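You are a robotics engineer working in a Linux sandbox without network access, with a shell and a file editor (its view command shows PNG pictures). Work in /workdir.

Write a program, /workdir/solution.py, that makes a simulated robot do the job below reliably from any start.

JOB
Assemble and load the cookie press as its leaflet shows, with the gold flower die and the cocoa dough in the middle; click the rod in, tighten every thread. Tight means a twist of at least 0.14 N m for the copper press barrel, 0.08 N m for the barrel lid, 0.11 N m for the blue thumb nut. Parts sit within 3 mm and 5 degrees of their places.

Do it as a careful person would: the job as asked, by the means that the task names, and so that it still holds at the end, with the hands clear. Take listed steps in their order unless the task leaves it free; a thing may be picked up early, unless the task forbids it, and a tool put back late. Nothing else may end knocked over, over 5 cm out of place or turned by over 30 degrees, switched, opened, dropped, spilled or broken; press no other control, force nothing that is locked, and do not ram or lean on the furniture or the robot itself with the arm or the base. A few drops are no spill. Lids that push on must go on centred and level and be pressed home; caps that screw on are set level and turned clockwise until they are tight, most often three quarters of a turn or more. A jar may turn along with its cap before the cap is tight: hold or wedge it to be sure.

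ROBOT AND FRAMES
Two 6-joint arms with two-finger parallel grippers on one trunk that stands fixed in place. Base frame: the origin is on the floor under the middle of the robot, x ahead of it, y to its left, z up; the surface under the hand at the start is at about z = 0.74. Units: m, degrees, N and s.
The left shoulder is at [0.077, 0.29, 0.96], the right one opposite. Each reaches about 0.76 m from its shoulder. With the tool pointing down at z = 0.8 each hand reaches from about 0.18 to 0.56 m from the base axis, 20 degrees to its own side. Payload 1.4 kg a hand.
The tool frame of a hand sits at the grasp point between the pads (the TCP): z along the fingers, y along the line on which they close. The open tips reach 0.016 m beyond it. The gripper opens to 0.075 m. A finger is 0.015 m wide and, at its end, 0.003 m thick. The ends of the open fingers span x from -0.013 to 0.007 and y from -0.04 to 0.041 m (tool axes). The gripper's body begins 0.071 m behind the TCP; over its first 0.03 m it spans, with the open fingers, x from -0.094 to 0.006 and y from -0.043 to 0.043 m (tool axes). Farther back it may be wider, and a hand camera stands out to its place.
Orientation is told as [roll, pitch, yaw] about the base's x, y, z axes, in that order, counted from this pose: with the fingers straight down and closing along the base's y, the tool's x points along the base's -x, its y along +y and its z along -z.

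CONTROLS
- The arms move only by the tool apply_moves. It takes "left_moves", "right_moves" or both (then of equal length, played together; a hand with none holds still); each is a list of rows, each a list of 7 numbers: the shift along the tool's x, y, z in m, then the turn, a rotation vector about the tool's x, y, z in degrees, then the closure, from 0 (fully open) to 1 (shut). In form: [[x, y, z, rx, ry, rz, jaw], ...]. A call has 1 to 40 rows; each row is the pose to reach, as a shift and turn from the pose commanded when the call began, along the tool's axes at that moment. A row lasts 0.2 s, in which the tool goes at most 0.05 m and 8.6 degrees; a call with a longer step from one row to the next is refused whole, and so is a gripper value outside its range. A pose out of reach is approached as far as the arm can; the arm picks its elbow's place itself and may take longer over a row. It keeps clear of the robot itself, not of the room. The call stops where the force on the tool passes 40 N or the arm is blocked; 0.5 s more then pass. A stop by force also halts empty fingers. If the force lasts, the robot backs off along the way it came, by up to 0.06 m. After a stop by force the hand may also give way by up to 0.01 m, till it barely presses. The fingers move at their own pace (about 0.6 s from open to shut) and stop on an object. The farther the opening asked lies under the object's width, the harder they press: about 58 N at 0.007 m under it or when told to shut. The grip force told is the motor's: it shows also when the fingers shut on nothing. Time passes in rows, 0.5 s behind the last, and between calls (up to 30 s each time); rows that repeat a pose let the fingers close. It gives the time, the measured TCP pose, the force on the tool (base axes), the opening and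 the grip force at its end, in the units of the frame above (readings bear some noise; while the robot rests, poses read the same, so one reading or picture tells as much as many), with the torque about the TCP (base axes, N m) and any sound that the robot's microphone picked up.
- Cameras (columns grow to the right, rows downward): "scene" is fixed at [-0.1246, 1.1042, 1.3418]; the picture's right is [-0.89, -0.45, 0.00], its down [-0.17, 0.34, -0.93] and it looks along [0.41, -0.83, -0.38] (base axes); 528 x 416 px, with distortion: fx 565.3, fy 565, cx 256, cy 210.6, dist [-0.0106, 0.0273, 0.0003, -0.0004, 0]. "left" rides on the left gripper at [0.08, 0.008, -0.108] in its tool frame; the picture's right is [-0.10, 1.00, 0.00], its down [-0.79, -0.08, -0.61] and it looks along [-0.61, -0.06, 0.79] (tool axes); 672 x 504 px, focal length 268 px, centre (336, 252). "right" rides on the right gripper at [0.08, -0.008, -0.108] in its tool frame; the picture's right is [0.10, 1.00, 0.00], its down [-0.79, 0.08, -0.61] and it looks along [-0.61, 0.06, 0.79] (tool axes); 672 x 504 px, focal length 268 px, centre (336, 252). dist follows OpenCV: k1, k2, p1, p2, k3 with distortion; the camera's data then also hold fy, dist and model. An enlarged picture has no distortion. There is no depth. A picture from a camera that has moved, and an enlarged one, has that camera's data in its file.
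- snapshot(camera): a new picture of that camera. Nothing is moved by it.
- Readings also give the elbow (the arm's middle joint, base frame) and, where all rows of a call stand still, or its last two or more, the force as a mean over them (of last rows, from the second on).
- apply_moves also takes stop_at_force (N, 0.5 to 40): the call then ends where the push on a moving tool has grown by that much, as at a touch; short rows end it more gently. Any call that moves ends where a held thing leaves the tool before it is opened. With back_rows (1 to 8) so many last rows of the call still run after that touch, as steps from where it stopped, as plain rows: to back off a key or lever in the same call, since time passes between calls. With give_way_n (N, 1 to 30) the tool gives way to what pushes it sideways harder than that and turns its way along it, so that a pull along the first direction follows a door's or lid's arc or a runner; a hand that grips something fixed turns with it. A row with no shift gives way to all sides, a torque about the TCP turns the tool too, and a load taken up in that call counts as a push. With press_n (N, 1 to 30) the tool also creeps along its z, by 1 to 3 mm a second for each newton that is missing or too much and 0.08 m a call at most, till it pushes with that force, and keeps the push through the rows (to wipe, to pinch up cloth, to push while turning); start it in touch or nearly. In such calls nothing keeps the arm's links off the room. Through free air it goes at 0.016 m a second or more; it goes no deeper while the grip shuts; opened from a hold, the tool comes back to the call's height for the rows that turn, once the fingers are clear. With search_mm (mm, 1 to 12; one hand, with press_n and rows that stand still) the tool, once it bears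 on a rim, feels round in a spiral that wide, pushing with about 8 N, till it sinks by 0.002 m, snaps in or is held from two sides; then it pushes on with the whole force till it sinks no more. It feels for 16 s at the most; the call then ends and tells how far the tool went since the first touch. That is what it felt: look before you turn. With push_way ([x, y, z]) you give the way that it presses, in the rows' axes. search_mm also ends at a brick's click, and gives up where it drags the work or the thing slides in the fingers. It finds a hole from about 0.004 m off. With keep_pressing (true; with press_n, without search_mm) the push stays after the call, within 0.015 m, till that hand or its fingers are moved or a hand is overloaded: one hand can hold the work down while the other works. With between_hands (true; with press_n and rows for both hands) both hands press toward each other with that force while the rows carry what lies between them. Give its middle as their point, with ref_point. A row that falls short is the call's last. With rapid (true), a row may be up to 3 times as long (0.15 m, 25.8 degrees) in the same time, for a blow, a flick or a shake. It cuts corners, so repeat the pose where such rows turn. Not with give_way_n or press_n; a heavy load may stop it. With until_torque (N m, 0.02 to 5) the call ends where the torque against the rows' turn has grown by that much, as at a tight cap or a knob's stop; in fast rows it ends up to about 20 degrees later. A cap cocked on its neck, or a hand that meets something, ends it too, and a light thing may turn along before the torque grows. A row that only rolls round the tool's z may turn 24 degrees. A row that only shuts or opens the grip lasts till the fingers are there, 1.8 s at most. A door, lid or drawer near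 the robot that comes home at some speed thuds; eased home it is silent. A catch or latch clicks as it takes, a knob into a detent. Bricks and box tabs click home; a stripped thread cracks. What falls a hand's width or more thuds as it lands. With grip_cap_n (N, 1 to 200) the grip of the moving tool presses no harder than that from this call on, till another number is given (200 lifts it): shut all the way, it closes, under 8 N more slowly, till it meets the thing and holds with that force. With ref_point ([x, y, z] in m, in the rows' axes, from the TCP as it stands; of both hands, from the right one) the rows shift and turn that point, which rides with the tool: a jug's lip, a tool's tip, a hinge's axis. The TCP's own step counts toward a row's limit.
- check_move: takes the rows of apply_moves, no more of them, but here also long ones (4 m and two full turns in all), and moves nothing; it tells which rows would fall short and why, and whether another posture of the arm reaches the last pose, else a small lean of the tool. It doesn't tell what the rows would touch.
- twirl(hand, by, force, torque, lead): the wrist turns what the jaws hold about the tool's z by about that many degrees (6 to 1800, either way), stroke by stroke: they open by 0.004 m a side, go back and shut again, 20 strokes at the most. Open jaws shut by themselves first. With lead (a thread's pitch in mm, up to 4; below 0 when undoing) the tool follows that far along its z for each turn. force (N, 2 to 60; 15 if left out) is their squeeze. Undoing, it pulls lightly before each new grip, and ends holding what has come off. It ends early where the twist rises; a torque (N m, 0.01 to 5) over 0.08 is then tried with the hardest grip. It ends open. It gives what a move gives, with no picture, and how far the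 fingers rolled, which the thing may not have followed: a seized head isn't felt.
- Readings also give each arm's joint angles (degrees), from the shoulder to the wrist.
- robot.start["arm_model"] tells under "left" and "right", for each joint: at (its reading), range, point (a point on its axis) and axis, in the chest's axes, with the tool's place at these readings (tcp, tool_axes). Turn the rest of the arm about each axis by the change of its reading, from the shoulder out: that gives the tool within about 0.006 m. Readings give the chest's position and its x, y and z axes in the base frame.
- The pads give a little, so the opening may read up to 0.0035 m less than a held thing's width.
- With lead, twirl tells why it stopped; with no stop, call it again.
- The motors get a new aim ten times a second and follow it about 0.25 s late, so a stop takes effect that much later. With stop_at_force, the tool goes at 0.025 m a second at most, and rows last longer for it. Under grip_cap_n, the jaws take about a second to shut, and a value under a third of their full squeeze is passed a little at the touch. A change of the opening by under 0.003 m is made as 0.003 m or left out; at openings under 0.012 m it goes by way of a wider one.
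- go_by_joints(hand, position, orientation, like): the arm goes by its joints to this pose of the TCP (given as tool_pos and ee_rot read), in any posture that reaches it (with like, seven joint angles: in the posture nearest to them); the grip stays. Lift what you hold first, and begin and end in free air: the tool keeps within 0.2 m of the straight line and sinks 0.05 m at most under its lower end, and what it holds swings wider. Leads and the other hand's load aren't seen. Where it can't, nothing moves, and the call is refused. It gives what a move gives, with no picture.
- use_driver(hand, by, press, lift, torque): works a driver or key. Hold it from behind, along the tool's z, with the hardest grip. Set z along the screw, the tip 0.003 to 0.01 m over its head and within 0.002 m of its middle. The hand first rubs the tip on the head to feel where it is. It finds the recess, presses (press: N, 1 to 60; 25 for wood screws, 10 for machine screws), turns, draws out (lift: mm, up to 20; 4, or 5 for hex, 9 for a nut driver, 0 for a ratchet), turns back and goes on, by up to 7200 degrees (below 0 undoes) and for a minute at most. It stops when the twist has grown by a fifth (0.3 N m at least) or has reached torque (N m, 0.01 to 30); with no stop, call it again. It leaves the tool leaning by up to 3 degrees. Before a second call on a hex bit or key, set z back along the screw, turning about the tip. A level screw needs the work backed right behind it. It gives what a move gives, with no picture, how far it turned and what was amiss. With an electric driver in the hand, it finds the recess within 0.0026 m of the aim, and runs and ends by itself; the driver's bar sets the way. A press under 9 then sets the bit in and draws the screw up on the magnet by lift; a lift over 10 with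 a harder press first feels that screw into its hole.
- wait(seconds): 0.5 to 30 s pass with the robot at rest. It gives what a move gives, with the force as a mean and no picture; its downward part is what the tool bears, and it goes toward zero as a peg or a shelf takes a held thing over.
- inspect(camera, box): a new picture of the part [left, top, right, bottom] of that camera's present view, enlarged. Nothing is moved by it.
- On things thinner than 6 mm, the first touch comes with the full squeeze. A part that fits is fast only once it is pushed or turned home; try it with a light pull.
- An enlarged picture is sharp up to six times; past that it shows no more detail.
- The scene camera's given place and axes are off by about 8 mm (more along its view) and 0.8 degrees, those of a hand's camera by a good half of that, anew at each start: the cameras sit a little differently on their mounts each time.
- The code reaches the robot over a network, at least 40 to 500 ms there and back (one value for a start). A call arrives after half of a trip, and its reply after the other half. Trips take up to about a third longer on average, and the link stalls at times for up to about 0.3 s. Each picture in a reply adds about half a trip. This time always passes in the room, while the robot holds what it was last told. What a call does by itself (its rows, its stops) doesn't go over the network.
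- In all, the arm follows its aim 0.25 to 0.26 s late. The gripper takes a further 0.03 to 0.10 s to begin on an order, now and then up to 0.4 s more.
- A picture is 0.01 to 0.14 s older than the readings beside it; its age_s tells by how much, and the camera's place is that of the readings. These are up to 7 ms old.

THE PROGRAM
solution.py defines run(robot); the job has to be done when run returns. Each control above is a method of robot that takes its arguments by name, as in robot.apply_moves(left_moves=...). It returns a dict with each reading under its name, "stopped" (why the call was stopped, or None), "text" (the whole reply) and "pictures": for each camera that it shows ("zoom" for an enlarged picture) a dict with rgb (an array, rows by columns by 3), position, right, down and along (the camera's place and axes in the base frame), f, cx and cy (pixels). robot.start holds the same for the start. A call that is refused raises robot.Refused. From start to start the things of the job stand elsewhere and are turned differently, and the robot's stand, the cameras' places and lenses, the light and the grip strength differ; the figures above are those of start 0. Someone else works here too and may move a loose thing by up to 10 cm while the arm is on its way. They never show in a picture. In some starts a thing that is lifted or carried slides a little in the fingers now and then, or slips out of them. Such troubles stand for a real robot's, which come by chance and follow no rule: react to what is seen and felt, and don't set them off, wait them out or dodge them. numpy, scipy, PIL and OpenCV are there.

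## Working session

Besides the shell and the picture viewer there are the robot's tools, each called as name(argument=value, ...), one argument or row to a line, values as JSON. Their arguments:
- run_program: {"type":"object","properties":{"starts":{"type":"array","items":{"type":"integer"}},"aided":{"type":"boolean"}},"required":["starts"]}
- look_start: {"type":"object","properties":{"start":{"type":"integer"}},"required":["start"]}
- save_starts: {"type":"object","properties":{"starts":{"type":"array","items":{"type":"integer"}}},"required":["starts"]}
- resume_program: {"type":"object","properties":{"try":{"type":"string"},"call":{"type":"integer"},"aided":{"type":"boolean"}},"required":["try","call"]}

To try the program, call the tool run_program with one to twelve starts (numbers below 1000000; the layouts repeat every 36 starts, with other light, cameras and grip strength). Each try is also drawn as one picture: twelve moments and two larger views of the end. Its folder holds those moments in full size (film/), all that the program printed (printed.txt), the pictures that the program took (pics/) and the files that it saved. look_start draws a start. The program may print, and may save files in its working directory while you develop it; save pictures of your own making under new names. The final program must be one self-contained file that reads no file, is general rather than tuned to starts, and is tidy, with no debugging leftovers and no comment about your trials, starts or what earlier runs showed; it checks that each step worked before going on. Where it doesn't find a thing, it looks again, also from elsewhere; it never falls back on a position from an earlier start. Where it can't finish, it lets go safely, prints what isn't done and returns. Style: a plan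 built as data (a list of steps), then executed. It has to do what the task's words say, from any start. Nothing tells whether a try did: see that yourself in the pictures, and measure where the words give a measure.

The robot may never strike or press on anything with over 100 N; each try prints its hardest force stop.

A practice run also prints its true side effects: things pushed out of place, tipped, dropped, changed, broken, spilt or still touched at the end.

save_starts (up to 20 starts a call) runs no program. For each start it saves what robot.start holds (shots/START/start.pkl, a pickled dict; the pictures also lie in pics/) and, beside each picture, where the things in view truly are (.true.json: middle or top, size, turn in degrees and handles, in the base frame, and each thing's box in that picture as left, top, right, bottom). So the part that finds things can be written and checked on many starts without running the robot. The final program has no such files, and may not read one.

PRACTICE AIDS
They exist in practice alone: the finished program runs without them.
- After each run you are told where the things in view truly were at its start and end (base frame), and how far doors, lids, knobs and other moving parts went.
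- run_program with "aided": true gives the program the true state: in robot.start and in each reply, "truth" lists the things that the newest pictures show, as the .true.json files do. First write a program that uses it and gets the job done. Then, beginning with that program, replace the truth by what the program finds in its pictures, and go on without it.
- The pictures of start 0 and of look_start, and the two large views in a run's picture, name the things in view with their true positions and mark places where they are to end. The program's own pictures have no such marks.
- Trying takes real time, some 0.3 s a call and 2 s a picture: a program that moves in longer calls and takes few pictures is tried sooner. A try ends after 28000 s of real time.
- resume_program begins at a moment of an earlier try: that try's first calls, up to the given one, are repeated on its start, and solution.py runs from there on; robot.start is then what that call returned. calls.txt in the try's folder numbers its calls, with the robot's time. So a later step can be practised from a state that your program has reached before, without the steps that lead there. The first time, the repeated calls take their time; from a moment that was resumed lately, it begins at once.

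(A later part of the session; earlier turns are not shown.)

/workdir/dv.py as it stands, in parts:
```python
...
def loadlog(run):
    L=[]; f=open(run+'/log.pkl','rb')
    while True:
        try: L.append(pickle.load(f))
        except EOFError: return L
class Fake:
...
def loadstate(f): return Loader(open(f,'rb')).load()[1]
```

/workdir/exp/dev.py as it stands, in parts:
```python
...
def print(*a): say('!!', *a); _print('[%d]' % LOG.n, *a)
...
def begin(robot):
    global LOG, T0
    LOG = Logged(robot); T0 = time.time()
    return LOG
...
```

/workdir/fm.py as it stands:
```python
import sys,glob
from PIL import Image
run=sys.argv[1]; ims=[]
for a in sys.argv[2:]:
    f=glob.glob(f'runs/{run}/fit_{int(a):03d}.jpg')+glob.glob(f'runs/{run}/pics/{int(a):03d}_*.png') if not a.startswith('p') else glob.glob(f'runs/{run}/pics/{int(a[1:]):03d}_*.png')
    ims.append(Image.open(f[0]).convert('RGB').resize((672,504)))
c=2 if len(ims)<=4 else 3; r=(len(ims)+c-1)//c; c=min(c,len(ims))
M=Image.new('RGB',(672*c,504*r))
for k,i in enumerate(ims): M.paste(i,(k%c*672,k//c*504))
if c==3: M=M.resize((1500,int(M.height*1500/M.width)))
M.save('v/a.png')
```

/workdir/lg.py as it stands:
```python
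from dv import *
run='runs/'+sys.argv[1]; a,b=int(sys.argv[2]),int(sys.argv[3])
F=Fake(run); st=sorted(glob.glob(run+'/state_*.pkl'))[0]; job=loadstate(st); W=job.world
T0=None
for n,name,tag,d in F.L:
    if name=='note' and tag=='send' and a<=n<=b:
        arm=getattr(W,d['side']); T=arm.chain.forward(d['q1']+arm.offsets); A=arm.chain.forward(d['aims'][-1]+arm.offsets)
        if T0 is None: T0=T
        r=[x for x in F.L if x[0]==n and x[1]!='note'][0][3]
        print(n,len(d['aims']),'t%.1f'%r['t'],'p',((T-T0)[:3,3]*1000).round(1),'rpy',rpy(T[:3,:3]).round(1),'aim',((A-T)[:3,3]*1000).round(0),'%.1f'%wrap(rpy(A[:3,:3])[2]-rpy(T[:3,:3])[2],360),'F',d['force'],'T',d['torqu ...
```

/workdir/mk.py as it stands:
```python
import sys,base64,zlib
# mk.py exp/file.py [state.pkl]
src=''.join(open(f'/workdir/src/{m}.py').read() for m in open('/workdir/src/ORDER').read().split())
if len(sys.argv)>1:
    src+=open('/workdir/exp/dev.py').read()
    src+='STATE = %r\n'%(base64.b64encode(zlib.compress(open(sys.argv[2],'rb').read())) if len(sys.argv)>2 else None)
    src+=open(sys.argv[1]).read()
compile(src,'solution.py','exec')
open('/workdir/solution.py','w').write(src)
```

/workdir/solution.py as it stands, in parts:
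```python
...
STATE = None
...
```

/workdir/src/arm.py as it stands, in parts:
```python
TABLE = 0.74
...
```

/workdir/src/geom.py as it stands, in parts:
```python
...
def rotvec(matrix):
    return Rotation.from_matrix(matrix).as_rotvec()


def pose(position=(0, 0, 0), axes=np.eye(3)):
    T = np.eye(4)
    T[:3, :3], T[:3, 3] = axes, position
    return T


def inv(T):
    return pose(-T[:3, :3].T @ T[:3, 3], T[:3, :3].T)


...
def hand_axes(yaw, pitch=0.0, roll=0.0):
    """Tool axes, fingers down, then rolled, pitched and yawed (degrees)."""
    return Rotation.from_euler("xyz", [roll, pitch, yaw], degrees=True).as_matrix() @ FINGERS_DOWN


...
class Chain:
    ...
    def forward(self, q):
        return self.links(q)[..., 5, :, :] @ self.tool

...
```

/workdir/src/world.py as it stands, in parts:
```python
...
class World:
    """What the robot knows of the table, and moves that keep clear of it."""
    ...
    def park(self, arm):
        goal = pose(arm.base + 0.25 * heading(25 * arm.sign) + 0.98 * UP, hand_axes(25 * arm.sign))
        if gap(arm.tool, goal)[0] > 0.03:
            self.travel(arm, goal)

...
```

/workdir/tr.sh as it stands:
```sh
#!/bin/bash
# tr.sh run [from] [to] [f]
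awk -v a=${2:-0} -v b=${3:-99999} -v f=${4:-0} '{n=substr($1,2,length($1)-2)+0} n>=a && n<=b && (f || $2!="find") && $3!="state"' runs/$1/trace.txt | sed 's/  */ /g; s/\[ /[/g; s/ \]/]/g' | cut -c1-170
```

```bash
cd /workdir && cat > lg2.py <<'EOF'
from dv import *
# lg2.py RUN a b STATE : held part's origin per call, relative to the last found target
run='runs/'+sys.argv[1]; a,b=int(sys.argv[2]),int(sys.argv[3])
F=Fake(run); job=loadstate(sorted(glob.glob(run+'/state_*.pkl'))[0]); W=job.world
grip=None; tgt=None; name=sys.argv[4]; tname=sys.argv[5]
for n,kind,tag,d in F.L:
    if kind!='note' or n>b: continue
    if tag=='find' and d['T'] is not None:
        if d['name']==name: grip=inv(d['tool'])@d['T']
        if d['name']==tname: tgt=d['T']
    if tag=='send' and n>=a and d['held']:
        arm=getattr(W,d['side']); T=arm.chain.forward(d['q1']+arm.offsets)@grip; A=arm.chain.forward(d['aims'][-1]+arm.offsets)@grip
        print(n,len(d['aims']),((T-tgt)[:3,3]*1000).round(1),'tilt',(T[:2,2]*57).round(1),'lead',np.degrees(d['aims'][-1]-d['q1']).round(1),'F',d['force'])
EOF
python3 lg2.py 067_start3 374 440 rod piston | cut -c1-130; python3 fm.py 067_start3 373 376
```

```text
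374 3 [ 0.4  0.2 38.2] tilt [-0.  -0.1] lead [ 0.2 -1.3 -0.1 -0.6  0.3  0.3] F [ 0.4  0.6 -0.7]
375 3 [-0.9 -0.5 31.9] tilt [ 0.  -0.1] lead [ 0.2 -1.  -0.  -0.5  0.4  0.2] F [2.5 3.4 0.8]
377 1 [-0.6  0.1 28.4] tilt [ 0.1 -0.3] lead [ 0.   0.4 -0.4 -0.4 -0.1 -0. ] F [-2.6 -4.5 -1.9]
378 1 [ 0.4 -0.9 26.1] tilt [ 0.  -0.1] lead [ 0.1 -0.5 -0.4 -0.1  0.3  0.1] F [0.5 0.1 0.2]
379 1 [-0.   0.1 30.1] tilt [-0.2 -0.6] lead [-0.  -1.  -0.2 -0.3 -0.4 -0.1] F [ 2.6  2.8 -0.5]
380 3 [-0.4 -1.  27.8] tilt [-0.2  0. ] lead [ 0.2  0.7 -1.   0.1  0.2 -0.1] F [-3.  -3.8 -2.3]
381 3 [ 0.3 -1.2 26.2] tilt [ 0.1 -0.1] lead [-0.   0.5 -0.6 -0.6 -0.1  0.3] F [-2.6 -2.5 -1.4]
382 3 [-0.4  0.2 24.8] tilt [-0.  -0.2] lead [ 0.2  0.6  0.1 -0.4  0.4  0.3] F [0.  0.2 1.3]
383 3 [ 0.7  0.1 24.7] tilt [-0.1 -0.3] lead [ 0.1  0.6  0.5 -0.7  0.3  0.1] F [-0.4 -1.   1.2]
384 1 [ 0.8  0.1 25.2] tilt [-0.1 -0.4] lead [ 0.1 -0.3 -0.1 -0.3  0.2  0. ] F [ 0.2 -1.1 -0.8]
385 3 [ 0.8 -1.6 30.8] tilt [ 0.1 -0.1] lead [ 0.1 -0.4 -1.3  0.5  0.  -0. ] F [-1.  -1.9 -2.1]
386 2 [14.9 -5.9 40.8] tilt [-0.3 -0.6] lead [-0.1  0.8 -1.1  0.5 -0.2 -0.3] F [-4.  -5.  -1.7]
390 3 [ 1.2 -0.4 38.1] tilt [-0.2 -0.1] lead [ 0.3  0.6 -0.2  0.4  0.3  0.3] F [0.8 0.8 0.3]
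391 3 [-0.5  1.2 34.3] tilt [-0.  -0.1] lead [ 0.2  0.8 -0.2 -0.4  0.1  0.4] F [1.2 0.5 0.6]
393 2 [ 1.6  0.3 30.5] tilt [ 0.1 -0. ] lead [ 0.   0.6 -0.6 -0.7  0.3  0.4] F [-1.4 -1.4 -0.9]
394 1 [ 0.2  1.1 31. ] tilt [ 0.4 -0.1] lead [ 0.1 -0.1 -0.3 -0.3 -0.3  0.1] F [-0.3  0.4  0.1]
395 1 [-0.6  0.7 31. ] tilt [0.2 0.1] lead [-0.1 -0.  -0.6 -0.2  0.2  0.1] F [ 1.5  1.9 -1. ]
396 1 [ 0.8  1.8 31. ] tilt [-0.  -0.1] lead [ 0.1  0.8 -0.5 -0.3  0.4  0.1] F [-0.4 -0.4  0.4]
397 1 [ 0.6  0.8 31.1] tilt [0.1 0. ] lead [ 0.2 -0.1 -0.3  0.   0.4  0.1] F [ 0.4 -0.2 -0.7]
398 1 [ 0.3  1.  30.9] tilt [0.1 0. ] lead [ 0.1 -0.1 -0.5 -0.1  0.1  0.3] F [-1.4 -1.4 -1.1]
399 1 [ 0.5  0.9 31. ] tilt [0.1 0. ] lead [ 0.1 -0.1 -0.4 -0.2  0.4  0.1] F [-1.7 -1.7 -1.5]
400 1 [ 0.5  0.9 31. ] tilt [0.1 0. ] lead [ 0.1 -0.1 -0.4 -0.1  0.   0.1] F [-0.4 -1.1 -1.1]
401 1 [ 0.6  1.  31.1] tilt [0.1 0. ] lead [ 0.1 -0.1 -0.3 -0.2  0.1  0.1] F [-1.13 -1.38 -1.37]
402 3 [ 0.6  1.5 31.2] tilt [-0.1 -0.1] lead [ 0.3 -0.7  0.6 -1.   0.3  0.4] F [1.3 2.  0.2]
403 1 [ 0.4  1.5 31.1] tilt [-0.  0.] lead [ 0.1 -0.2 -0.2 -0.3  0.   0.1] F [ 1.4  2.1 -0.2]
404 2 [ 0.1  0.7 32. ] tilt [0.1 0.1] lead [ 0.2  0.6 -1.5  0.6  0.2  0.1] F [-1.5 -2.9 -1.1]
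405 2 [13.4 -6.1 37.5] tilt [-0.2 -0.2] lead [-0.2  0.7 -1.3  0.7 -0.5 -0.5] F [-3.3 -4.7 -3. ]
409 3 [ 0.8  1.9 38.2] tilt [ 0.2 -0.1] lead [ 0.3 -1.4  0.8 -0.7  0.5  0.2] F [ 0.9  0.6 -1.3]
410 3 [-1.4 -2.5 32. ] tilt [0.  0.4] lead [ 0.2 -1.2  0.4 -0.8  0.1 -0.2] F [3.5 3.  0.8]
412 1 [-0.6 -0.2 30.1] tilt [-0.2  0. ] lead [ 0.   0.4 -0.1 -0.5 -0.3 -0. ] F [-1.9 -2.9 -1.6]
413 1 [ 0.2 -1.  30.7] tilt [-0.3  0.1] lead [ 0.2 -0.3 -0.2  0.1  0.4  0.1] F [ 0.4  1.1 -0.9]
414 1 [-1.3 -1.3 30.2] tilt [0.2 0. ] lead [ 0.1 -0.4 -0.2 -0.   0.  -0. ] F [-1.1 -2.5 -1.1]
415 1 [-1.  -1.7 30.1] tilt [0.1 0.1] lead [ 0.  -0.3 -0.3 -0.2  0.3 -0. ] F [-1.4 -2.1 -1.6]
416 3 [-1.5 -1.3 30.1] tilt [0.1 0.1] lead [-0.  -0.4  0.9 -1.3  0.1  0.1] F [0.4 1.4 1.4]
417 1 [-2.1 -1.6 30.2] tilt [0.1 0.2] lead [ 0.  -0.3 -0.2 -0.4  0.  -0. ] F [-1.5 -1.4 -1.3]
418 2 [-1.4 -1.6 36.2] tilt [0.2 0.1] lead [ 0.2  0.3 -0.3 -0.2  0.2  0. ] F [-2.1 -4.2 -2.6]
419 2 [13.9 -8.3 37.9] tilt [0.  0.1] lead [-0.1  0.4 -0.4 -0.3 -0.4 -0.5] F [-0.4  0.2 -1.5]
423 4 [-0.1 -1.  35.2] tilt [0.1 0.3] lead [ 0.3 -1.3  0.1 -0.5  0.3  0.3] F [1.2 1.7 0. ]
425 3 [-0.1 -0.3 31.6] tilt [ 0.1 -0. ] lead [ 0.2  0.4  0.7 -1.1 -0.1  0.4] F [0.6 0.4 0.9]
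426 1 [ 0.2 -0.5 31.4] tilt [ 0. -0.] lead [ 0.1  0.6 -0.1 -0.4 -0.   0. ] F [-0.6 -0.5  1. ]
427 1 [-0.2 -0.3 31.4] tilt [0. 0.] lead [ 0.   0.6 -0.  -0.5 -0.3 -0. ] F [0.1 0.  0.2]
428 1 [ 0.2 -0.3 31.3] tilt [ 0. -0.] lead [ 0.1  0.6  0.1 -0.5  0.1  0.1] F [0.1 0.1 0.2]
429 1 [-0.1 -0.1 31.2] tilt [0. 0.] lead [ 0.   0.7 -0.  -0.5 -0.4  0. ] F [ 0.4 -0.1  0. ]
430 1 [-0.2 -0.1 31.2] tilt [0. 0.] lead [ 0.1  0.7 -0.  -0.5  0.   0. ] F [0.2 0.7 0.7]
431 1 [-0.2 -0.1 31.1] tilt [0. 0.] lead [ 0.1  0.7 -0.  -0.5  0.   0. ] F [0.  0.3 0.4]
432 1 [ 0.2 -0.4 31.5] tilt [-0.1  0.1] lead [ 0.1 -0.2  0.1 -0.6 -0.1 -0.2] F [-0.1 -1.3 -0.8]
433 1 [ 0.3 -0.2 30.9] tilt [-0.1  0. ] lead [ 0.1  0.7 -0.  -0.4 -0.2  0.1] F [-1.  -1.4  0. ]
434 3 [-0.  -0.1 28.9] tilt [0. 0.] lead [ 0.3 -1.   0.8 -1.1  0.3  0.3] F [ 1.   1.5 -0.2]
435 3 [ 0.1 -0.4 26.7] tilt [0. 0.] lead [ 0.1 -0.1  0.6 -1.   0.1  0.1] F [0.7 1.8 0.6]
436 3 [ 1.   2.4 25.5] tilt [-0.3 -0.4] lead [ 0.2  0.6  0.7 -0.5  0.3  0. ] F [0.2 0.7 0.9]
437 4 [ 2.7  2.  25.7] tilt [-0.4 -0.5] lead [-0.  -0.1  0.9 -0.6 -0.3  0.1] F [1.7 1.9 1.9]
438 1 [ 2.8  2.1 25.8] tilt [-0.4 -0.5] lead [ 0.1 -0.2  0.1 -0.6  0.   0. ] F [-0.3 -1.9 -0.8]
439 3 [ 3.1  2.9 35.1] tilt [-0.5 -0.6] lead [ 0.1  0.5 -0.4 -0.1  0.   0. ] F [-1.7 -3.9 -1.7]
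440 2 [13.4 -6.6 34.6] tilt [-0.3 -0.1] lead [-0.3  0.7 -1.4  0.9 -0.5 -0.2] F [-1.6 -0.9 -1.6]
```

View /workdir/v/a.png

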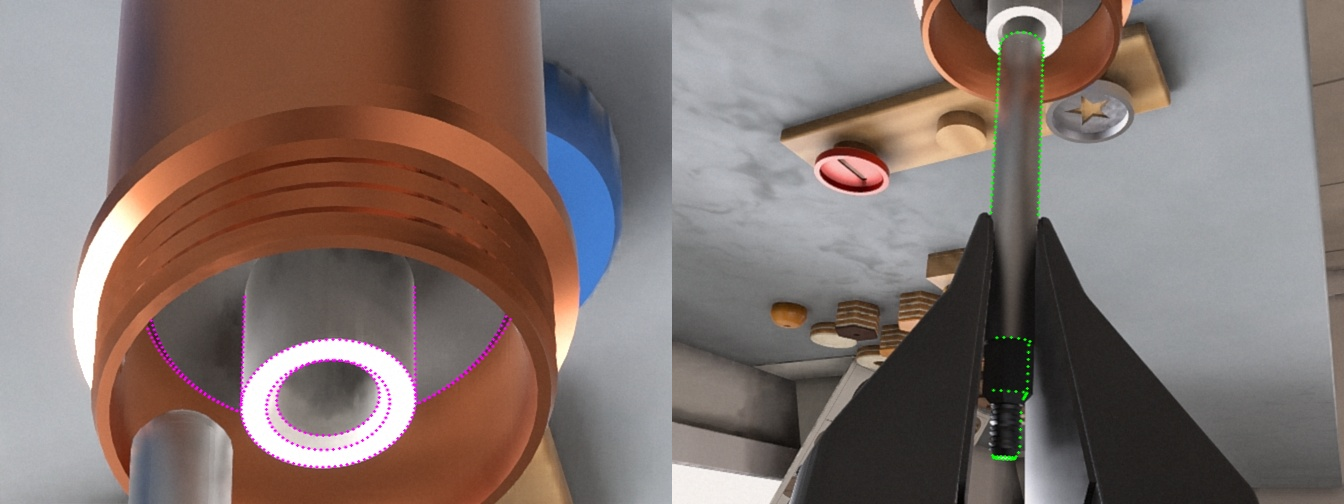

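```bash
cd /workdir && cat > tries.py <<'EOF'
import sys,re,glob
for d in sorted(sum([glob.glob('runs/%s_*'%a) for a in sys.argv[1:]],[])):
    out=[]; step=None
    for l in open(d+'/trace.txt'):
        w=l.split()
        if len(w)>5 and w[1:3]==['==','step']: step=w[5]; out.append('| '+step[:3]) if w[4]=='insert' else None
        elif len(w)>7 and w[1]=='lower' and float(w[5])>15:
            out.append('%.0f'%(float(w[7])-float(w[5])))
        elif len(w)>5 and w[1]=='take': out.append(w[3][0].upper()+w[7])
    print(d[5:],' '.join(out))
EOF
python3 tries.py 060 067; ./tr.sh 067_start6 560 760 | cut -c1-140 | head -30; ./tr.sh 067_start5 450 476 | cut -c1-140 | head
```

```text
060_start0 L0 L0 | die L0 2 | bar L38 8 | hon L10 L10 -1 | coc L0 1 | hon L0 1 | pis L0 -0 | rod L27 2 | lid L20 5
060_start2 L0 | die L0 3 | bar L9 L48 7 | hon L27 0 | coc L10 1 | hon L27 2 | pis L40 L0 -2 | rod L40 9 1
060_start4 L0 | die L0 2 | bar L48 6 | hon L10 -1 | coc L0 -1 | hon L10 16 -0 | pis L10 0 | rod L34 1 | lid L10 50 50 6
067_start1 L45 | die L0 2 | bar L49 7 | hon R0 L0 -1 | coc L20 0 | hon R0 L0 1 | pis L10 -1 | rod R34 2 | lid L10 6 | han L10 1 | nut L10 2
067_start2 L0 | die L0 2 | bar L9 L49 7 | hon L27 -0 | coc L10 2 | hon L27
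067_start3 L0 | die L0 2 | bar L38 7 | hon L20 1 | coc L10 1 | hon R27 -3 | pis L0 1 | rod R34 11 17 16 11 12 12 11 12 11 11 11 11 12 2 | lid L10 7 | han
067_start4 L0 | die L0 3 | bar L48 6 | hon L10 1 | coc L0 -2 | hon L10
067_start5 R20 L1 | die L0 0 | bar L38 8 | hon L27 18 -0 | coc L10 1 | hon L27 0 | pis L0 0 | rod L20 -1 | lid
067_start6 L0 | die L0 2 | bar L39 7 | hon L20 2 | coc L10 -0 | hon L20 -0 | pis L0 0 | rod R27 12 -0 | lid L10 6 | han R27 L10 -2 L10 0 | nut L10 3
[560] twist lid asked 70 screwed 723 result 0.245 tq [-0.07 0.09 -0.04] F [-1.5 2.1 10.4] w 56.0
[566] level lid 126.9 tilt 0.6
[566] == step 13 insert handle
[576] !! insert handle: the right arm cannot reach there
[579] !! insert handle: the handle is not where it was
[596] STOPPED stopped in row 1 (right hand): the arm was blocked (hand on something outside); the commanded pose is now the measured one
[596] !! insert handle: the right arm was stopped: stopped in row 1 (right hand): the arm was blocked (hand on something outside); the comma
[623] take handle right cost 11.7 lean 27 w 19.3 f 28.4 grip err [5.09 0.44 -0.48] [-0.17 -1.47 0.18]
[633] lower from 6.0 to -9.0 reached 1.4 off [2.97 3.37] tilt 1.0 F [0.7 0.7 -0.6]
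[659] take handle left cost 3.5 lean 10 w 19.3 f 27.7 grip err [3.07 0.12 -0.42] [-0.08 -1. 0.09]
[664] read_square yaw 28.7
[680] lower from 220.8 to 198.3 reached 196.2 off [1.85 -0.68] tilt 0.6 F [1.5 -1. 1.5]
[693] in_place handle False [2.33 -1.45 184.39] tilt 4.6
[693] !! insert handle: the handle is not in its place
[753] in_place handle False [1.06 -0.68 187.06] tilt 0.8
[451] flick aim z 63.3
[454] flick aim z 63.0
[457] HEARD heard: snap
[457] flick aim z 60.9
[458] == step 11 insert lid
[459] STOPPED stopped in row 30 (left hand): the arm was blocked (arm near the robot's body); the commanded pose is now the measured one
[459] !! insert lid: the left arm was stopped: stopped in row 30 (left hand): the arm was blocked (arm near the robot's body); the commanded
[473] !! insert lid: row 3 steps farther than a row can; nothing moved
[475] !! insert lid: row 3 steps farther than a row can; nothing moved
[475] !! insert lid: row 3 steps farther than a row can; nothing moved
```

```bash
cd /workdir && ./tr.sh 067_start6 563 800 1 | cut -c1-125 | awk 'NR<=14 || NR>=26' | head -44; python3 fm.py 067_start6 579 663 686 693; python3 lg.py 067_start6 566 598 | cut -c1-120 | head -24
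```

```text
[565] find foot sup 0.81 seen 481 shift [0.57 -0.56 0.46] turn [0.02 -0.11 -0.]
[566] find lid sup 0.81 seen 438 shift [-0.93 0.79 0.01] turn [-0.23 0.72 0.]
[566] level lid 126.9 tilt 0.6
[566] == step 13 insert handle
[569] find handle sup 0.77 seen 320 shift [10.04 7.29 -1.45] turn [0.49 -0.36 0.12]
[575] find handle sup 0.22 seen 317 shift [0.39 0.45 1.39] turn [0. -0.01 0.12]
[576] find handle sup 0.79 seen 320 shift [8.2 1.3 1.18] turn [-0.06 -0.11 0.02]
[576] !! insert handle: the right arm cannot reach there
[578] find handle sup 0.19 seen 322 shift [-9.35 5.22 0.03] turn [0.03 -0.02 0.99]
[579] find handle sup 0.32 seen 311 shift [-4.96 15.51 -3.73] turn [0.03 -0.37 0.85]
[579] !! insert handle: the handle is not where it was
[590] find handle sup 0.67 seen 321 shift [8.99 4.64 -1.32] turn [0.43 -0.23 0.17]
[596] STOPPED stopped in row 1 (right hand): the arm was blocked (hand on something outside); the commanded pose is now the m
[596] !! insert handle: the right arm was stopped: stopped in row 1 (right hand): the arm was blocked (hand on something outs
[661] find handle sup 0.83 seen 191 shift [0.3 -0.19 -0.41] turn [-0.29 -0.46 0.23]
[662] find foot sup 0.78 seen 877 shift [1.75 -0.77 1.56] turn [-0.24 -0.17 0.]
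[663] find rod sup 0.70 seen 128 shift [0.34 0.08 -1.34] turn [-0.25 -0.21 -2.62]
[664] find square sup 0.32 seen 38 shift [0.07 0.15 -0.05] turn [0.01 -0.01 -1.]
[664] find square sup 0.28 seen 38 shift [-0.06 -0.05 0.03] turn [-0. 0. -6.17]
[664] find square sup 0.20 seen 37 shift [0.03 -0.51 0.36] turn [0.01 -0. 0.4]
[664] find square sup 0.50 seen 37 shift [0.28 0.14 0.13] turn [-0.02 0.03 14.56]
[664] find square sup 0.86 seen 38 shift [0.69 0.46 0.04] turn [-0.07 0.08 3.43]
[664] find square sup 0.40 seen 29 shift [0.36 0.32 -0.03] turn [-0. 0.01 -0.4]
[664] read_square yaw 28.7
[666] find handle sup 0.85 seen 194 shift [-0.09 0.22 0.11] turn [0.4 0.03 -0.04]
[680] lower from 220.8 to 198.3 reached 196.2 off [1.85 -0.68] tilt 0.6 F [1.5 -1. 1.5]
[683] find foot sup 0.82 seen 839 shift [-0.4 -0.14 -0.51] turn [-0.08 0.2 -0.]
[684] find handle sup 0.91 seen 240 shift [0.98 -1.58 -3.12] turn [0.16 0.73 -0.08]
[686] find foot sup 0.78 seen 837 shift [1.33 1.4 0.7] turn [0.26 -0.31 0.]
[687] find handle sup 0.86 seen 303 shift [1.12 0.69 -0.36] turn [0.86 -2.05 0.43]
[689] find foot sup 0.75 seen 945 shift [-0.72 0.56 -0.19] turn [0.27 0. 0.]
[690] find handle sup 0.80 seen 297 shift [2.01 1.72 -2.55] turn [-1.39 0.46 -0.48]
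[692] find foot sup 0.74 seen 580 shift [-0.81 -3.71 0.02] turn [-0.61 0.32 -0.]
[693] find handle sup 0.86 seen 298 shift [-3.3 -3.26 -0.54] turn [0.08 -3.6 0.13]
[693] in_place handle False [2.33 -1.45 184.39] tilt 4.6
[693] !! insert handle: the handle is not in its place
[745] find foot sup 0.80 seen 840 shift [0.64 1.04 -0.59] turn [0.28 -0.27 0.]
[746] find handle sup 0.88 seen 293 shift [2.25 -0.96 -3.56] turn [0.96 -1.07 0.05]
[748] find foot sup 0.77 seen 867 shift [0.67 2.46 0.73] turn [0.29 -0.08 0.]
[749] find handle sup 0.81 seen 298 shift [1.77 2.21 -2.18] turn [-1.35 0.42 -0.06]
[751] find foot sup 0.59 seen 508 shift [-0.96 -1.6 0.19] turn [0.15 0.23 -0.]
[752] find foot sup 0.73 seen 505 shift [-1.35 -3.32 -0.3] turn [-0.6 0.38 0.01]
[753] find handle sup 0.88 seen 304 shift [-3.48 -2.35 1.85] turn [0.18 0.26 -0.16]
[753] in_place handle False [1.06 -0.68 187.06] tilt 0.8
567 26 t753.0 p [0. 0. 0.] rpy [-0.1  0.  25.3] aim [-1.  2. -5.] -0.1 F [ 1.  -0.3  1. ] T [0.   0.01 0.02] w72.0 
568 24 t758.4 p [ 332.7 -575.1 -192.7] rpy [  0.  -27.7  57.5] aim [-3.  3. -6.] 0.4 F [-8.3 -1.4  0.2] T [-0.03 -0.07 -
570 7 t760.6 p [ 340.3 -567.8 -217.8] rpy [ -0.5 -27.9  58.2] aim [ -5.   1. -12.] 0.2 F [-6.7 -1.9  1.5] T [ 0.02 -0.02
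571 1 t761.5 p [ 339.4 -568.4 -220. ] rpy [ -0.1 -27.8  58.3] aim [ -7.   2. -15.] 0.1 F [-6.1 -1.8  6.2] T [-0.08  0.01
572 1 t762.3 p [ 340.  -567.8 -218.8] rpy [ -0.6 -27.2  58. ] aim [-4.  2. -6.] 0.4 F [2.4 0.  2.8] T [0.1  0.11 0.1 ] w
573 1 t763.1 p [ 344.6 -566.5 -212.6] rpy [ -1.6 -28.3  59. ] aim [-12.   1. -22.] -0.3 F [-9.2 -2.6  5.6] T [0.06 0.11 
574 2 t764.1 p [ 338.3 -567.5 -221.6] rpy [ -0.1 -27.5  58.6] aim [ -8.   1. -16.] -0.5 F [-11.5  -2.8   6.8] T [0.09 0.
577 6 t768.6 p [ 336.5 -595.6 -210.2] rpy [  2.2 -32.4  57.3] aim [ 6.  0. 16.] 1.3 F [ 8.8  0.5 -1.6] T [-0.02  0.04 -0
580 6 t771.0 p [ 341.3 -593.8 -162.7] rpy [  0.9 -33.2  58.1] aim [-3. -1. -5.] -0.2 F [-5.5 -0.6 -0.1] T [ 0.01 -0.06  
581 28 t777.2 p [ 106.8 -427.9  -91.2] rpy [ -1.8   0.9 -19.5] aim [-2.  0.  5.] -0.1 F [2.3 1.7 0.2] T [0.01 0.03 0.03]
583 12 t780.4 p [  69.6 -519.5   62.6] rpy [ 28.6  14.3 -32.8] aim [-1. -1.  2.] 0.3 F [2.5 0.7 1.3] T [-0.08  0.01 -0.0
585 37 t788.6 p [ 170.7 -543.7  -90.4] rpy [  8.1 -13.7 100.2] aim [ 1.  1. -3.] 0.5 F [-3.  -1.7 -0.8] T [-0.01  0.01  
587 12 t791.8 p [ 115.9 -605.7   85.5] rpy [-12.5 -14.8  69.4] aim [-1. -2.  4.] -0.5 F [3.6 2.8 1.4] T [-0.01  0.07  0.
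589 17 t798.5 p [ 332.3 -575.7 -190.5] rpy [ -0.8 -27.2  58.1] aim [-1. -1. -6.] -0.9 F [-5.5 -1.   0.5] T [-0.06 -0.01 
591 8 t800.9 p [ 338.6 -569.5 -220. ] rpy [ -0.1 -27.7  58.2] aim [-4.  1. -8.] -0.8 F [-7.6 -1.9  2.2] T [-0.01 -0.04  
592 1 t801.8 p [ 339.8 -569.8 -218.9] rpy [ -0.5 -27.4  57.9] aim [-3. -2. -4.] -0.5 F [4.5 0.6 1.9] T [0.09 0.09 0.03] 
593 1 t802.6 p [ 339.6 -572.7 -219.8] rpy [  0.2 -27.9  57.7] aim [ -4.  -3. -13.] -0.6 F [-2.4 -0.1  0.9] T [-0.04 -0.0
594 1 t803.4 p [ 337.7 -573.  -219.1] rpy [ -0.6 -26.5  57.9] aim [-2. -0. -6.] 0.1 F [-7.4 -1.9  0.5] T [ 0.05 -0.02  0
595 1 t804.2 p [ 341.3 -574.5 -219.5] rpy [ -0.5 -27.5  57.9] aim [ -5.  -1. -15.] -0.4 F [ 1.6 -1.   3.5] T [ 0.01  0.1
596 1 t805.5 p [ 339.2 -573.1 -223.7] rpy [  0.3 -27.7  57.7] aim [ -4.   1. -10.] -1.0 F [ 5.6  0.5 -1.4] T [0.02 0.05 
597 3 t806.8 p [ 348.9 -571.6 -193.6] rpy [ -2.3 -29.9  58.9] aim [-6. -2. -8.] -0.9 F [ 4.7  0.6 -2. ] T [-0.02  0.03 -
```

View /workdir/v/a.png

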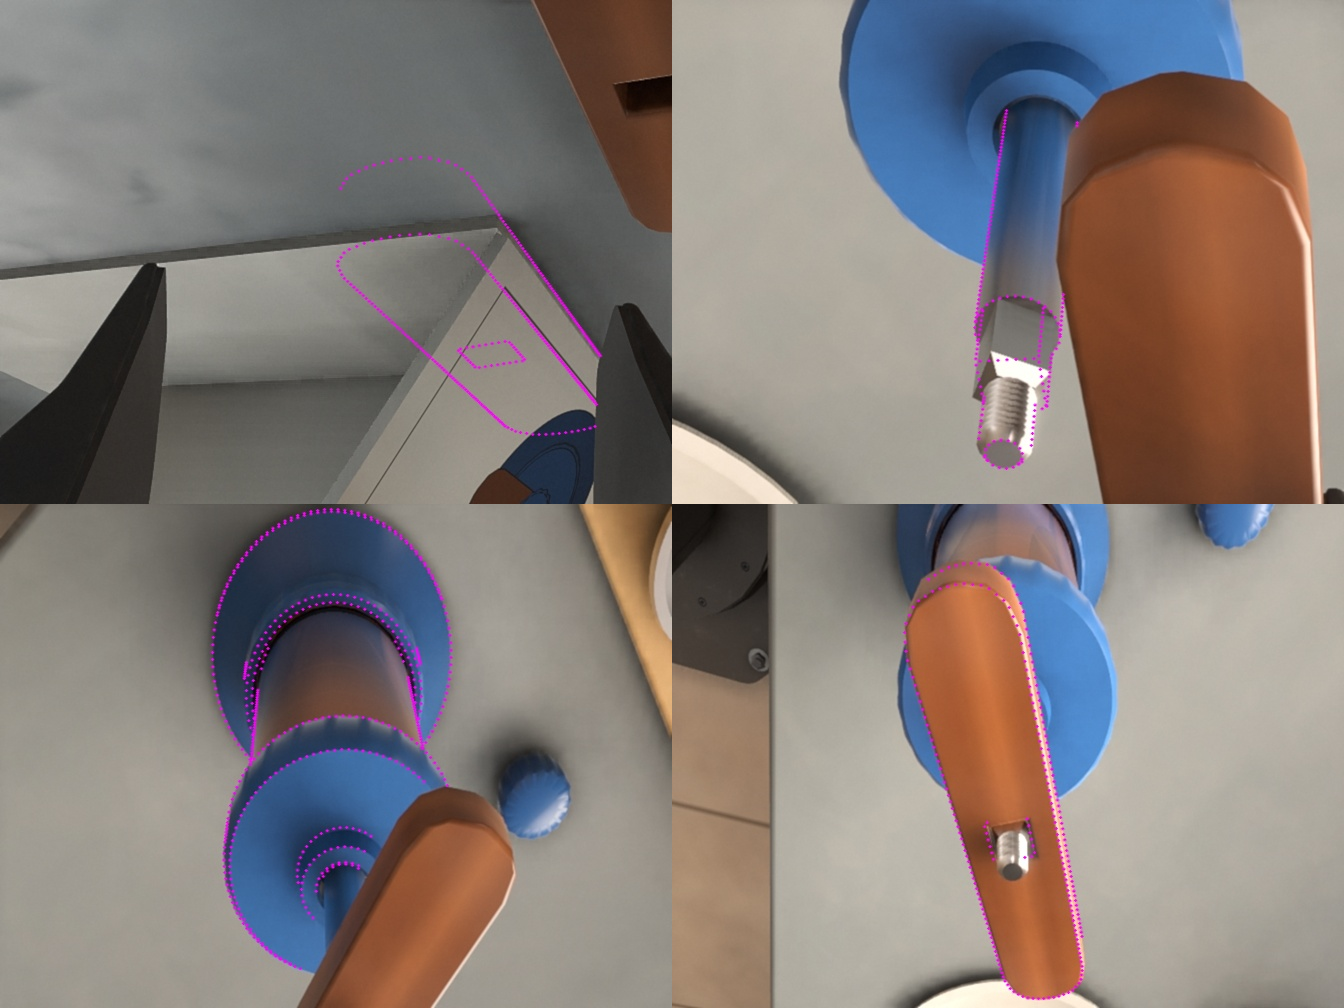

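```bash
cd /workdir && cat > t43.py <<'EOF'
from dv import *
for run in sys.argv[1:]:
    L=loadlog('runs/'+run); R={}
    for n,k,tag,d in L:
        if k=='note' and tag=='find' and d['name']=='foot' and d['T'] is not None and n>70 and d['support']>.6:
            R.setdefault((d['side'][0],int((d['C'][2,3]-TABLE)*20)*50),[]).append((d['T'][2,3]-TABLE)*1000)
    print(run,' '.join('%s%d:%.1f±%.1f'%(*k,np.mean(v),np.std(v)) for k,v in sorted(R.items())))
EOF
python3 t43.py 067_start{1,2,3,4,5,6} 060_start0; python3 lg.py 067_start3 792 803 | cut -c1-125; python3 fm.py 067_start3 794 818; python3 lg.py 067_start5 457 476 | cut -c1-125; python3 - <<'EOF'
from dv import *
L=loadlog('runs/067_start5')
for n,k,tag,d in L:
    if k=='note' and tag=='send' and 459<=n<=475: print(n,np.degrees(d['q0']).round(),np.degrees(d['aims'][-1]).round(),np.degrees(d['q1']).round())
EOF
```

```text
067_start1 l50:-0.1±0.0 l150:0.6±0.2 l200:0.8±0.0 l250:1.6±0.3 l300:2.8±1.0 l350:4.4±0.1 r50:2.6±0.2 r250:3.8±0.3
067_start2 l150:0.5±0.2 l200:1.3±0.4 l250:1.6±0.4
067_start3 l150:0.5±0.4 l200:-0.1±0.0 l250:1.2±0.4 l300:1.2±0.3 r250:3.4±0.2
067_start4 l150:-0.2±0.3 l200:0.4±0.0 l250:0.8±0.4
067_start5 l100:-0.4±0.0 l150:8.9±13.4 l200:0.4±0.3 l250:0.4±0.4 l300:0.5±0.2 r100:1.9±0.0
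067_start6 l150:1.0±0.5 l200:2.2±0.0 l250:2.2±0.5 l300:3.7±0.8 l350:2.9±1.2 r50:1.8±0.5 r250:4.5±0.0 r300:4.9±0.0
060_start0 l100:-0.2±0.0 l150:8.9±13.2 l200:-1.3±0.0 l250:0.9±0.3 l300:0.8±0.3 r200:0.3±0.0 r250:1.1±0.5 r400:-0.6±0.0
792 34 t965.8 p [0. 0. 0.] rpy [-0.  -0.2 24.6] aim [-1. -1.  1.] 0.5 F [2.  1.3 1. ] T [-0.01  0.01  0.01] w72.0 
793 29 t972.2 p [ 369.8 -413.6 -194.9] rpy [  0.  -44.9  20.4] aim [-1.  4. -4.] 0.0 F [-7.4 -4.3  1.6] T [ 0.01  0.   -0.02]
795 15 t976.1 p [ 377.8 -404.8 -218.5] rpy [  0.8 -45.3  20.5] aim [ -5.   2. -10.] -0.1 F [-1.9 -2.   1.2] T [ 0.03 -0.05  0
796 1 t976.9 p [ 377.1 -405.6 -221.1] rpy [  0.6 -45.1  20.6] aim [ -5.  -3. -16.] 0.1 F [-1.2  0.2  2.6] T [-0.07 -0.01 -0.0
797 1 t977.7 p [ 377.2 -405.9 -220.6] rpy [  0.7 -45.1  20.5] aim [ -6.  -1. -10.] -0.3 F [2.7 1.3 0.9] T [-0.08  0.04 -0.02]
798 1 t978.7 p [ 377.1 -405.6 -220.5] rpy [  0.7 -45.3  20.5] aim [ -7.  -1. -10.] -0.5 F [3.6 1.5 1.4] T [-0.09  0.03 -0.01]
799 1 t979.5 p [ 377.1 -406.2 -221.4] rpy [  0.6 -45.4  20.5] aim [ -8.  -2. -10.] -0.4 F [-2.5 -1.   1.8] T [-0.01 -0.06 -0.
802 4 t981.3 p [ 370.6 -410.2 -213.1] rpy [  0.3 -43.5  20.7] aim [ 3.  3. 17.] -0.3 F [ 1.5  0.9 -2.3] T [ 0.02 -0.05 -0.01]
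803 21 t986.1 p [ 109.2 -427.6  -82.6] rpy [ -1.1   0.6 -19.7] aim [-4.  2.  6.] -0.4 F [3.6 1.3 1. ] T [ 0.   -0.07  0.01] w
457 2 t641.0 p [0. 0. 0.] rpy [-0.1 -1.4 14.8] aim [ 2. -0.  6.] 0.1 F [-0.3  0.8 -0.1] T [ 0.   -0.07  0.02] w50.0 heard: sn
458 6 t642.8 p [-0.7  0.2 35.1] rpy [-0.1 -1.4 14.8] aim [ 3. -1.  6.] 0.0 F [-1.1  0.4 -2.1] T [ 0.01 -0.06  0.  ] w50.0 
459 30 t649.5 p [ -64.  -318.  -152.1] rpy [ -0.4   0.5 -73.6] aim [-4. -4. -5.] -1.7 F [-0.4 -0.2 -1. ] T [ 0.   -0.02 -0.03
460 4 t650.9 p [ -64.  -318.1 -133.6] rpy [ -0.4   0.6 -73.7] aim [ 1. -6.  5.] 0.1 F [ 0.9  0.2 -0.9] T [-0.07 -0.03 -0.02] 
462 3 t652.8 p [ -63.8 -319.9 -136. ] rpy [ -0.2   0.4 -74. ] aim [ -2.   1. -21.] -1.3 F [-0.5 -0.7  1.5] T [ 0.   -0.02  0.
464 10 t654.5 p [ -65.8 -316.7 -136.1] rpy [ -0.5   1.1 -74.1] aim [ -0.  -3. -52.] -2.0 F [-0.9  0.3  0.6] T [0.02 0.03 0.03
465 5 t656.2 p [ -65.5 -316.7 -135.4] rpy [ -0.9   2.6 -74.4] aim [ -3.  -1. -58.] -2.1 F [ 0.7 -0.8  1. ] T [ 0.05 -0.01  0.
466 5 t657.6 p [ -68.7 -310.3 -130.8] rpy [ -1.    2.9 -74.7] aim [ -2.  -4. -66.] -2.1 F [ 0.9 -1.   0.6] T [ 0.01  0.01 -0.
467 6 t659.4 p [ -69.5 -310.7 -124.2] rpy [ -1.6   4.9 -74.7] aim [ -3.  -3. -79.] -1.6 F [ 0.7 -1.2  0.4] T [ 0.03 -0.01  0.
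468 6 t661.2 p [ -73.3 -305.3 -120.4] rpy [ -1.4   4.8 -74.7] aim [ -1.  -4. -84.] -2.1 F [ 2.5 -1.7 -0.5] T [ 0.03  0.01 -0.
469 7 t663.1 p [ -76.7 -298.6 -106.6] rpy [ -2.1   6.5 -74.5] aim [   0.   -5. -104.] -1.9 F [-0.3 -0.2  0.4] T [ 0.06 -0.02 
470 8 t664.7 p [ -82.9 -287.9  -73.3] rpy [ -3.3  11.8 -74.7] aim [   3.  -10. -141.] -2.0 F [ 2.4 -2.6 -0.4] T [ 0.06  0.02 
471 11 t665.7 p [ -88.  -279.    -7.2] rpy [ -5.2  19.4 -75.3] aim [   4.  -11. -206.] -1.7 F [-0.1  3.7 -0.6] T [-0.03 -0.03
472 18 t666.6 p [ -88.1 -279.    -7.1] rpy [ -5.2  19.4 -75.3] aim [  -5.    4. -194.] -2.1 F [-0.9  2.6 -1.1] T [ 0.02 -0.03
474 23 t668.0 p [ -88.1 -279.1   -7.1] rpy [ -5.2  19.4 -75.3] aim [   4.  -15. -192.] -1.9 F [-1.6  2.1 -0.7] T [-0.03 -0.01
459 [-11.  -1. 105.  74.  90.   8.] [ 61.  34. 106.  40.  89. -10.] [ 60.  33. 106.  41.  89.  -9.]
460 [ 60.  33. 106.  41.  89.  -9.] [ 61.  31. 104.  45.  89.  -9.] [ 60.  31. 105.  44.  89.  -9.]
462 [ 60.  31. 105.  44.  89. -10.] [ 61.  34. 107.  40.  89. -10.] [ 61.  31. 105.  44.  89. -10.]
464 [ 61.  31. 105.  44.  89. -10.] [ 61.  38. 108.  35.  89. -11.] [ 61.  31. 105.  44.  89. -10.]
465 [ 61.  31. 105.  44.  89. -10.] [ 61.  40. 106.  37.  89. -11.] [ 61.  33. 103.  47.  89. -10.]
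466 [ 61.  33. 103.  47.  89. -10.] [ 62.  39. 109.  33.  89. -11.] [ 61.  31. 105.  47.  89. -10.]
467 [ 61.  31. 105.  47.  89. -10.] [ 62.  42. 106.  36.  89. -11.] [ 61.  32. 102.  51.  88. -10.]
468 [ 61.  32. 102.  51.  88. -10.] [ 62.  40. 110.  32.  89. -11.] [ 61.  30. 104.  51.  89. -10.]
469 [ 61.  30. 104.  51.  89. -10.] [ 62.  41. 111.  31.  89. -11.] [ 61.  29. 102.  55.  88. -10.]
470 [ 61.  29. 102.  55.  88. -10.] [ 62.  41. 112.  30.  89. -11.] [ 61.  29.  97.  66.  88. -10.]
471 [ 61.  29.  97.  66.  88. -10.] [ 62.  40. 114.  30.  90. -11.] [ 61.  30.  83.  87.  88. -10.]
472 [ 61.  30.  83.  87.  88. -10.] [ 62.  36. 118.  31.  90. -11.] [ 61.  30.  83.  87.  88. -10.]
474 [ 61.  30.  83.  87.  88. -10.] [ 63.  39. 112.  35.  90. -11.] [ 61.  30.  83.  87.  88. -10.]
```

View /workdir/v/a.png

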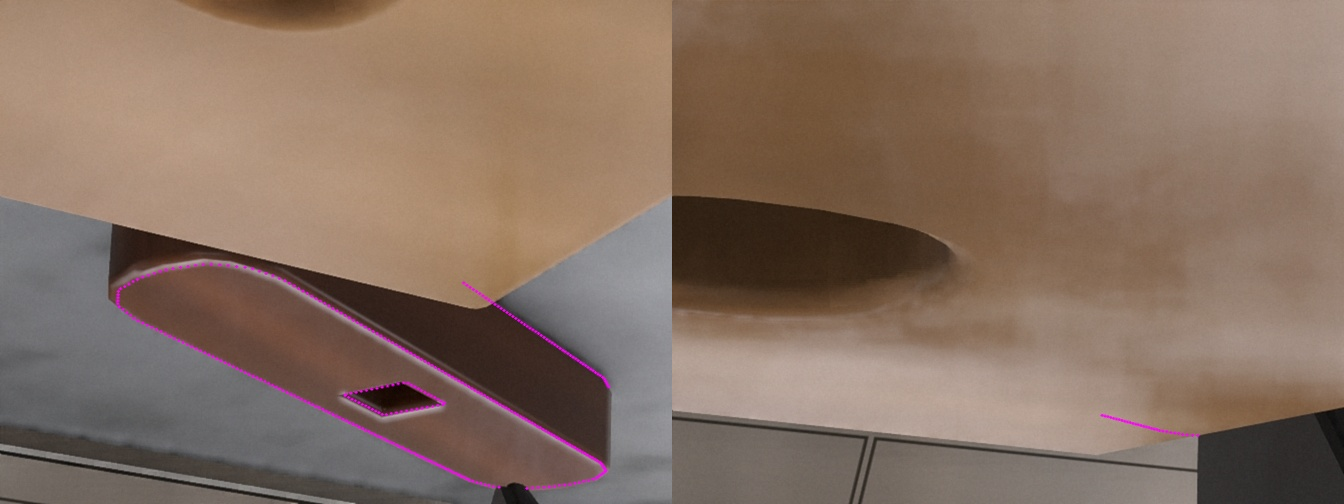

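```bash
cd /workdir && grep -n "class Chain" -A72 src/geom.py
```

```text
101:class Chain:
102-    """Kinematics of one arm, in the base frame and in radians."""
103-
104-    def __init__(self, model, chest):
105-        used = [0, 1, 3, 4, 5, 6]
106-        self.q0 = np.radians(model["at"])[used]
107-        self.low, self.high = np.radians(model["range"])[used].T
108-        self.points = apply(chest, model["point"])[used]
109-        self.axes = unit(np.array(model["axis"])[used] @ chest[:3, :3].T)
110-        u, _, v = np.linalg.svd(np.array(model["tool_axes"]).T)
111-        self.tool = chest @ pose(model["tcp"], u @ v)
112-        self.wrist = self.points[4] + self.axes[4] * (self.axes[4] @ (self.points[5] - self.points[4]))
113-
114-    def moved(self, T):
115-        chain = copy.copy(self)
116-        chain.points, chain.axes = apply(T, self.points), self.axes @ T[:3, :3].T
117-        chain.tool, chain.wrist = T @ self.tool, apply(T, self.wrist)
118-        return chain
119-
120-    def links(self, q):
121-        """The displacement of each link from where the model gives it: [..., 6, 4, 4]."""
122-        q = np.asarray(q, float)
123-        out, T = [], np.eye(4)
124-        for j in range(6):
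125-            step = np.zeros(q.shape[:-1] + (4, 4))
126-            step[..., :3, :3] = turns_about(self.axes[j], q[..., j] - self.q0[j])
127-            step[..., :3, 3] = self.points[j] - step[..., :3, :3] @ self.points[j]
128-            step[..., 3, 3] = 1
129-            T = T @ step
130-            out.append(T)
131-        return np.stack(out, -3)
132-
133-    def forward(self, q):
134-        return self.links(q)[..., 5, :, :] @ self.tool
135-
136-    def solve(self, T):
137-        """Elbow-up joint angles for tool poses, and the room (rad) left to the nearest limit or to full stretch."""
138-        D = np.asarray(T) @ inv(self.tool)
139-        a, p = self.axes, self.points
140-        wrist = D[..., :3, :3] @ self.wrist + D[..., :3, 3]
141-        d1 = angle_about(a[0], self.wrist - p[0], wrist - p[0])
142-        back = turns_about(a[0], -d1)
143-        R = back @ D[..., :3, :3]
144-        wrist = (back @ (wrist - p[0])[..., None])[..., 0] + p[0]
145-        roll_axis = R @ a[5]
146-        side = np.cross(a[4], a[5]) @ a[1]
147-        d5 = (np.arcsin(np.clip(roll_axis @ a[1], -1, 1)) - math.asin(a[5] @ a[1])) * np.sign(side)
148-        R5 = turns_about(a[4], d5)
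149-        pitch = angle_about(a[1], R5 @ a[5], roll_axis)
150-        Rp = turns_about(a[1], pitch)
151-        d6 = angle_about(a[5], a[4], np.swapaxes(Rp @ R5, -1, -2) @ R @ a[4])
152-        reach = wrist - Rp @ (self.wrist - p[3]) - p[1]
153-        flat = np.eye(3) - np.outer(a[1], a[1])
154-        upper, fore = flat @ (p[2] - p[1]), flat @ (p[3] - p[2])
155-        lu, lf = np.linalg.norm(upper), np.linalg.norm(fore)
156-        cosine = (np.sum((reach @ flat) ** 2, -1) - lu ** 2 - lf ** 2) / (2 * lu * lf)
157-        bend = angle_about(a[1], upper, fore)
158-        d3 = np.sign(bend) * np.arccos(np.clip(cosine, -1, 1)) - bend
159-        d2 = angle_about(a[1], upper + turns_about(a[1], d3) @ fore, reach)
160-        q = self.q0 + np.stack([d1, d2, d3, pitch - d2 - d3, d5, d6], -1)
161-        middle = (self.low + self.high) / 2
162-        q = middle + wrap(q - middle)
163-        return q, np.minimum(np.minimum(q - self.low, self.high - q).min(-1), 1.5 * (1 - np.abs(cosine)))
```

```bash
cd /workdir && cat > exp/g1.py <<'EOF'
def run(robot):
    robot = begin(robot); W = World(robot); out = []
    shown = 0
    for arm in W.arms:
        W.park(arm)
    for arm in W.arms:
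        for y, z, yaw, lean in [(0.02, 0.76, -74, 0), (0.02, 0.76, -30, 0), (0.02, 0.76, 0, 0), (0.02, 0.76, -120, 0), (0.02, 0.76, -74, 25), (0.02, 0.8, -74, 0), (0.02, 0.86, -74, 0), (0.02, 0.92, -74, 0),
                                (0.12, 0.76, -90, 0), (0.12, 0.76, 30, 0), (0.3, 0.76, 90, 0), (0.3, 0.76, 0, 0), (0.3, 0.76, -90, 0), (0.3, 0.76, 0, -10), (-0.1, 0.76, -70, 20), (-0.1, 0.9, -70, 85), (0.02, 0.76, -45, 30)]:
            xs = np.arange(0.34, 0.17, -0.005)
            tools = np.array([pose([x, y * arm.sign, z], hand_axes(yaw * arm.sign, -lean)) for x in xs])
            steps = inv(arm.chain.forward(arm.aim)) @ tools
            rows = np.c_[steps[:, :3, 3], np.degrees(rotvec(steps[:, :3, :3])), np.zeros(len(xs))]
            r = robot.check_move(**{arm.side + '_moves': rows.tolist()})
            out.append((arm.side, (y, z, yaw, lean), tools, r['text']))
            if shown < 1: print(r['text'][:900]); shown += 1
    pickle.dump(out, open('scan.pkl', 'wb'))
EOF
python3 mk.py exp/g1.py
```

```text
(no output)
```

run_program(
  starts=[5],
)

```text
start 5: the program ran to its end; ended at 7 s after 35 calls; force stops 0; side effects: none; picture: runs/068_start5/film.png
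truly, at the start (base frame, m): cookie press foot middle [0.572, -0.137, 0.756], turned 54.0 degrees; flower die middle [0.422, 0.176, 0.763], turned -100.0 degrees; honey dough round middle [0.376, -0.182, 0.759], turned -90.0 degrees; cocoa dough round middle [0.314, -0.146, 0.759], turned -90.0 degrees; honey dough round middle [0.314, -0.218, 0.759], turned -90.0 degrees; press piston middle [0.393, 0.036, 0.753], turned -57.0 degrees; press handle middle [0.589, -0.022, 0.746], turned -66.0 degrees; copper press barrel middle [0.44, 0.325, 0.765], turned 8.0 degrees; piston rod middle [0.456, -0.044, 0.795], turned -87.0 degrees; barrel lid middle [0.229, 0.016, 0.751], turned -57.0 degrees; blue thumb nut middle [0.213, -0.199, 0.748], turned 65.0 degrees; sugar bee middle [0.495, 0.41, 0.764], turned 0.0 degrees; sugar flower middle [0.495, 0.455, 0.762], turned 0.0 degrees; dough plate middle [0.335, -0.182, 0.746], turned -90.0 degrees; sugar bee middle [0.495, 0.5, 0.764], turned 0.0 degrees; star die middle [0.343, 0.19, 0.763], turned -100.0 degrees
truly, at the end (base frame, m): cookie press foot middle [0.572, -0.137, 0.756], turned 54.0 degrees; flower die middle [0.422, 0.176, 0.763], turned -100.0 degrees; honey dough round middle [0.376, -0.182, 0.759], turned -90.0 degrees; cocoa dough round middle [0.314, -0.146, 0.759], turned -90.0 degrees; honey dough round middle [0.314, -0.218, 0.759], turned -90.0 degrees; press piston middle [0.393, 0.036, 0.753], turned -57.0 degrees; press handle middle [0.589, -0.022, 0.746], turned -66.0 degrees; copper press barrel middle [0.44, 0.325, 0.765], turned 8.0 degrees; piston rod middle [0.456, -0.044, 0.795], turned -87.0 degrees; barrel lid middle [0.229, 0.016, 0.751], turned -57.0 degrees; blue thumb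 nut middle [0.213, -0.199, 0.748], turned 65.0 degrees; sugar bee middle [0.495, 0.41, 0.764], turned 0.0 degrees; sugar flower middle [0.495, 0.455, 0.762], turned 0.0 degrees; sugar bee middle [0.495, 0.5, 0.764], turned 0.0 degrees; star die middle [0.343, 0.19, 0.763], turned -100.0 degrees; sugar flower middle [0.495, 0.545, 0.762], turned 0.0 degrees
[2] left hand would fall short: row 25, 26, 27, 28, 29, 30, 31, 32, 33, 34 (row 25: the arm would meet the robot's body; short by 0.007 m and 0.0 degrees; no clear posture reaches the last pose from here)
```

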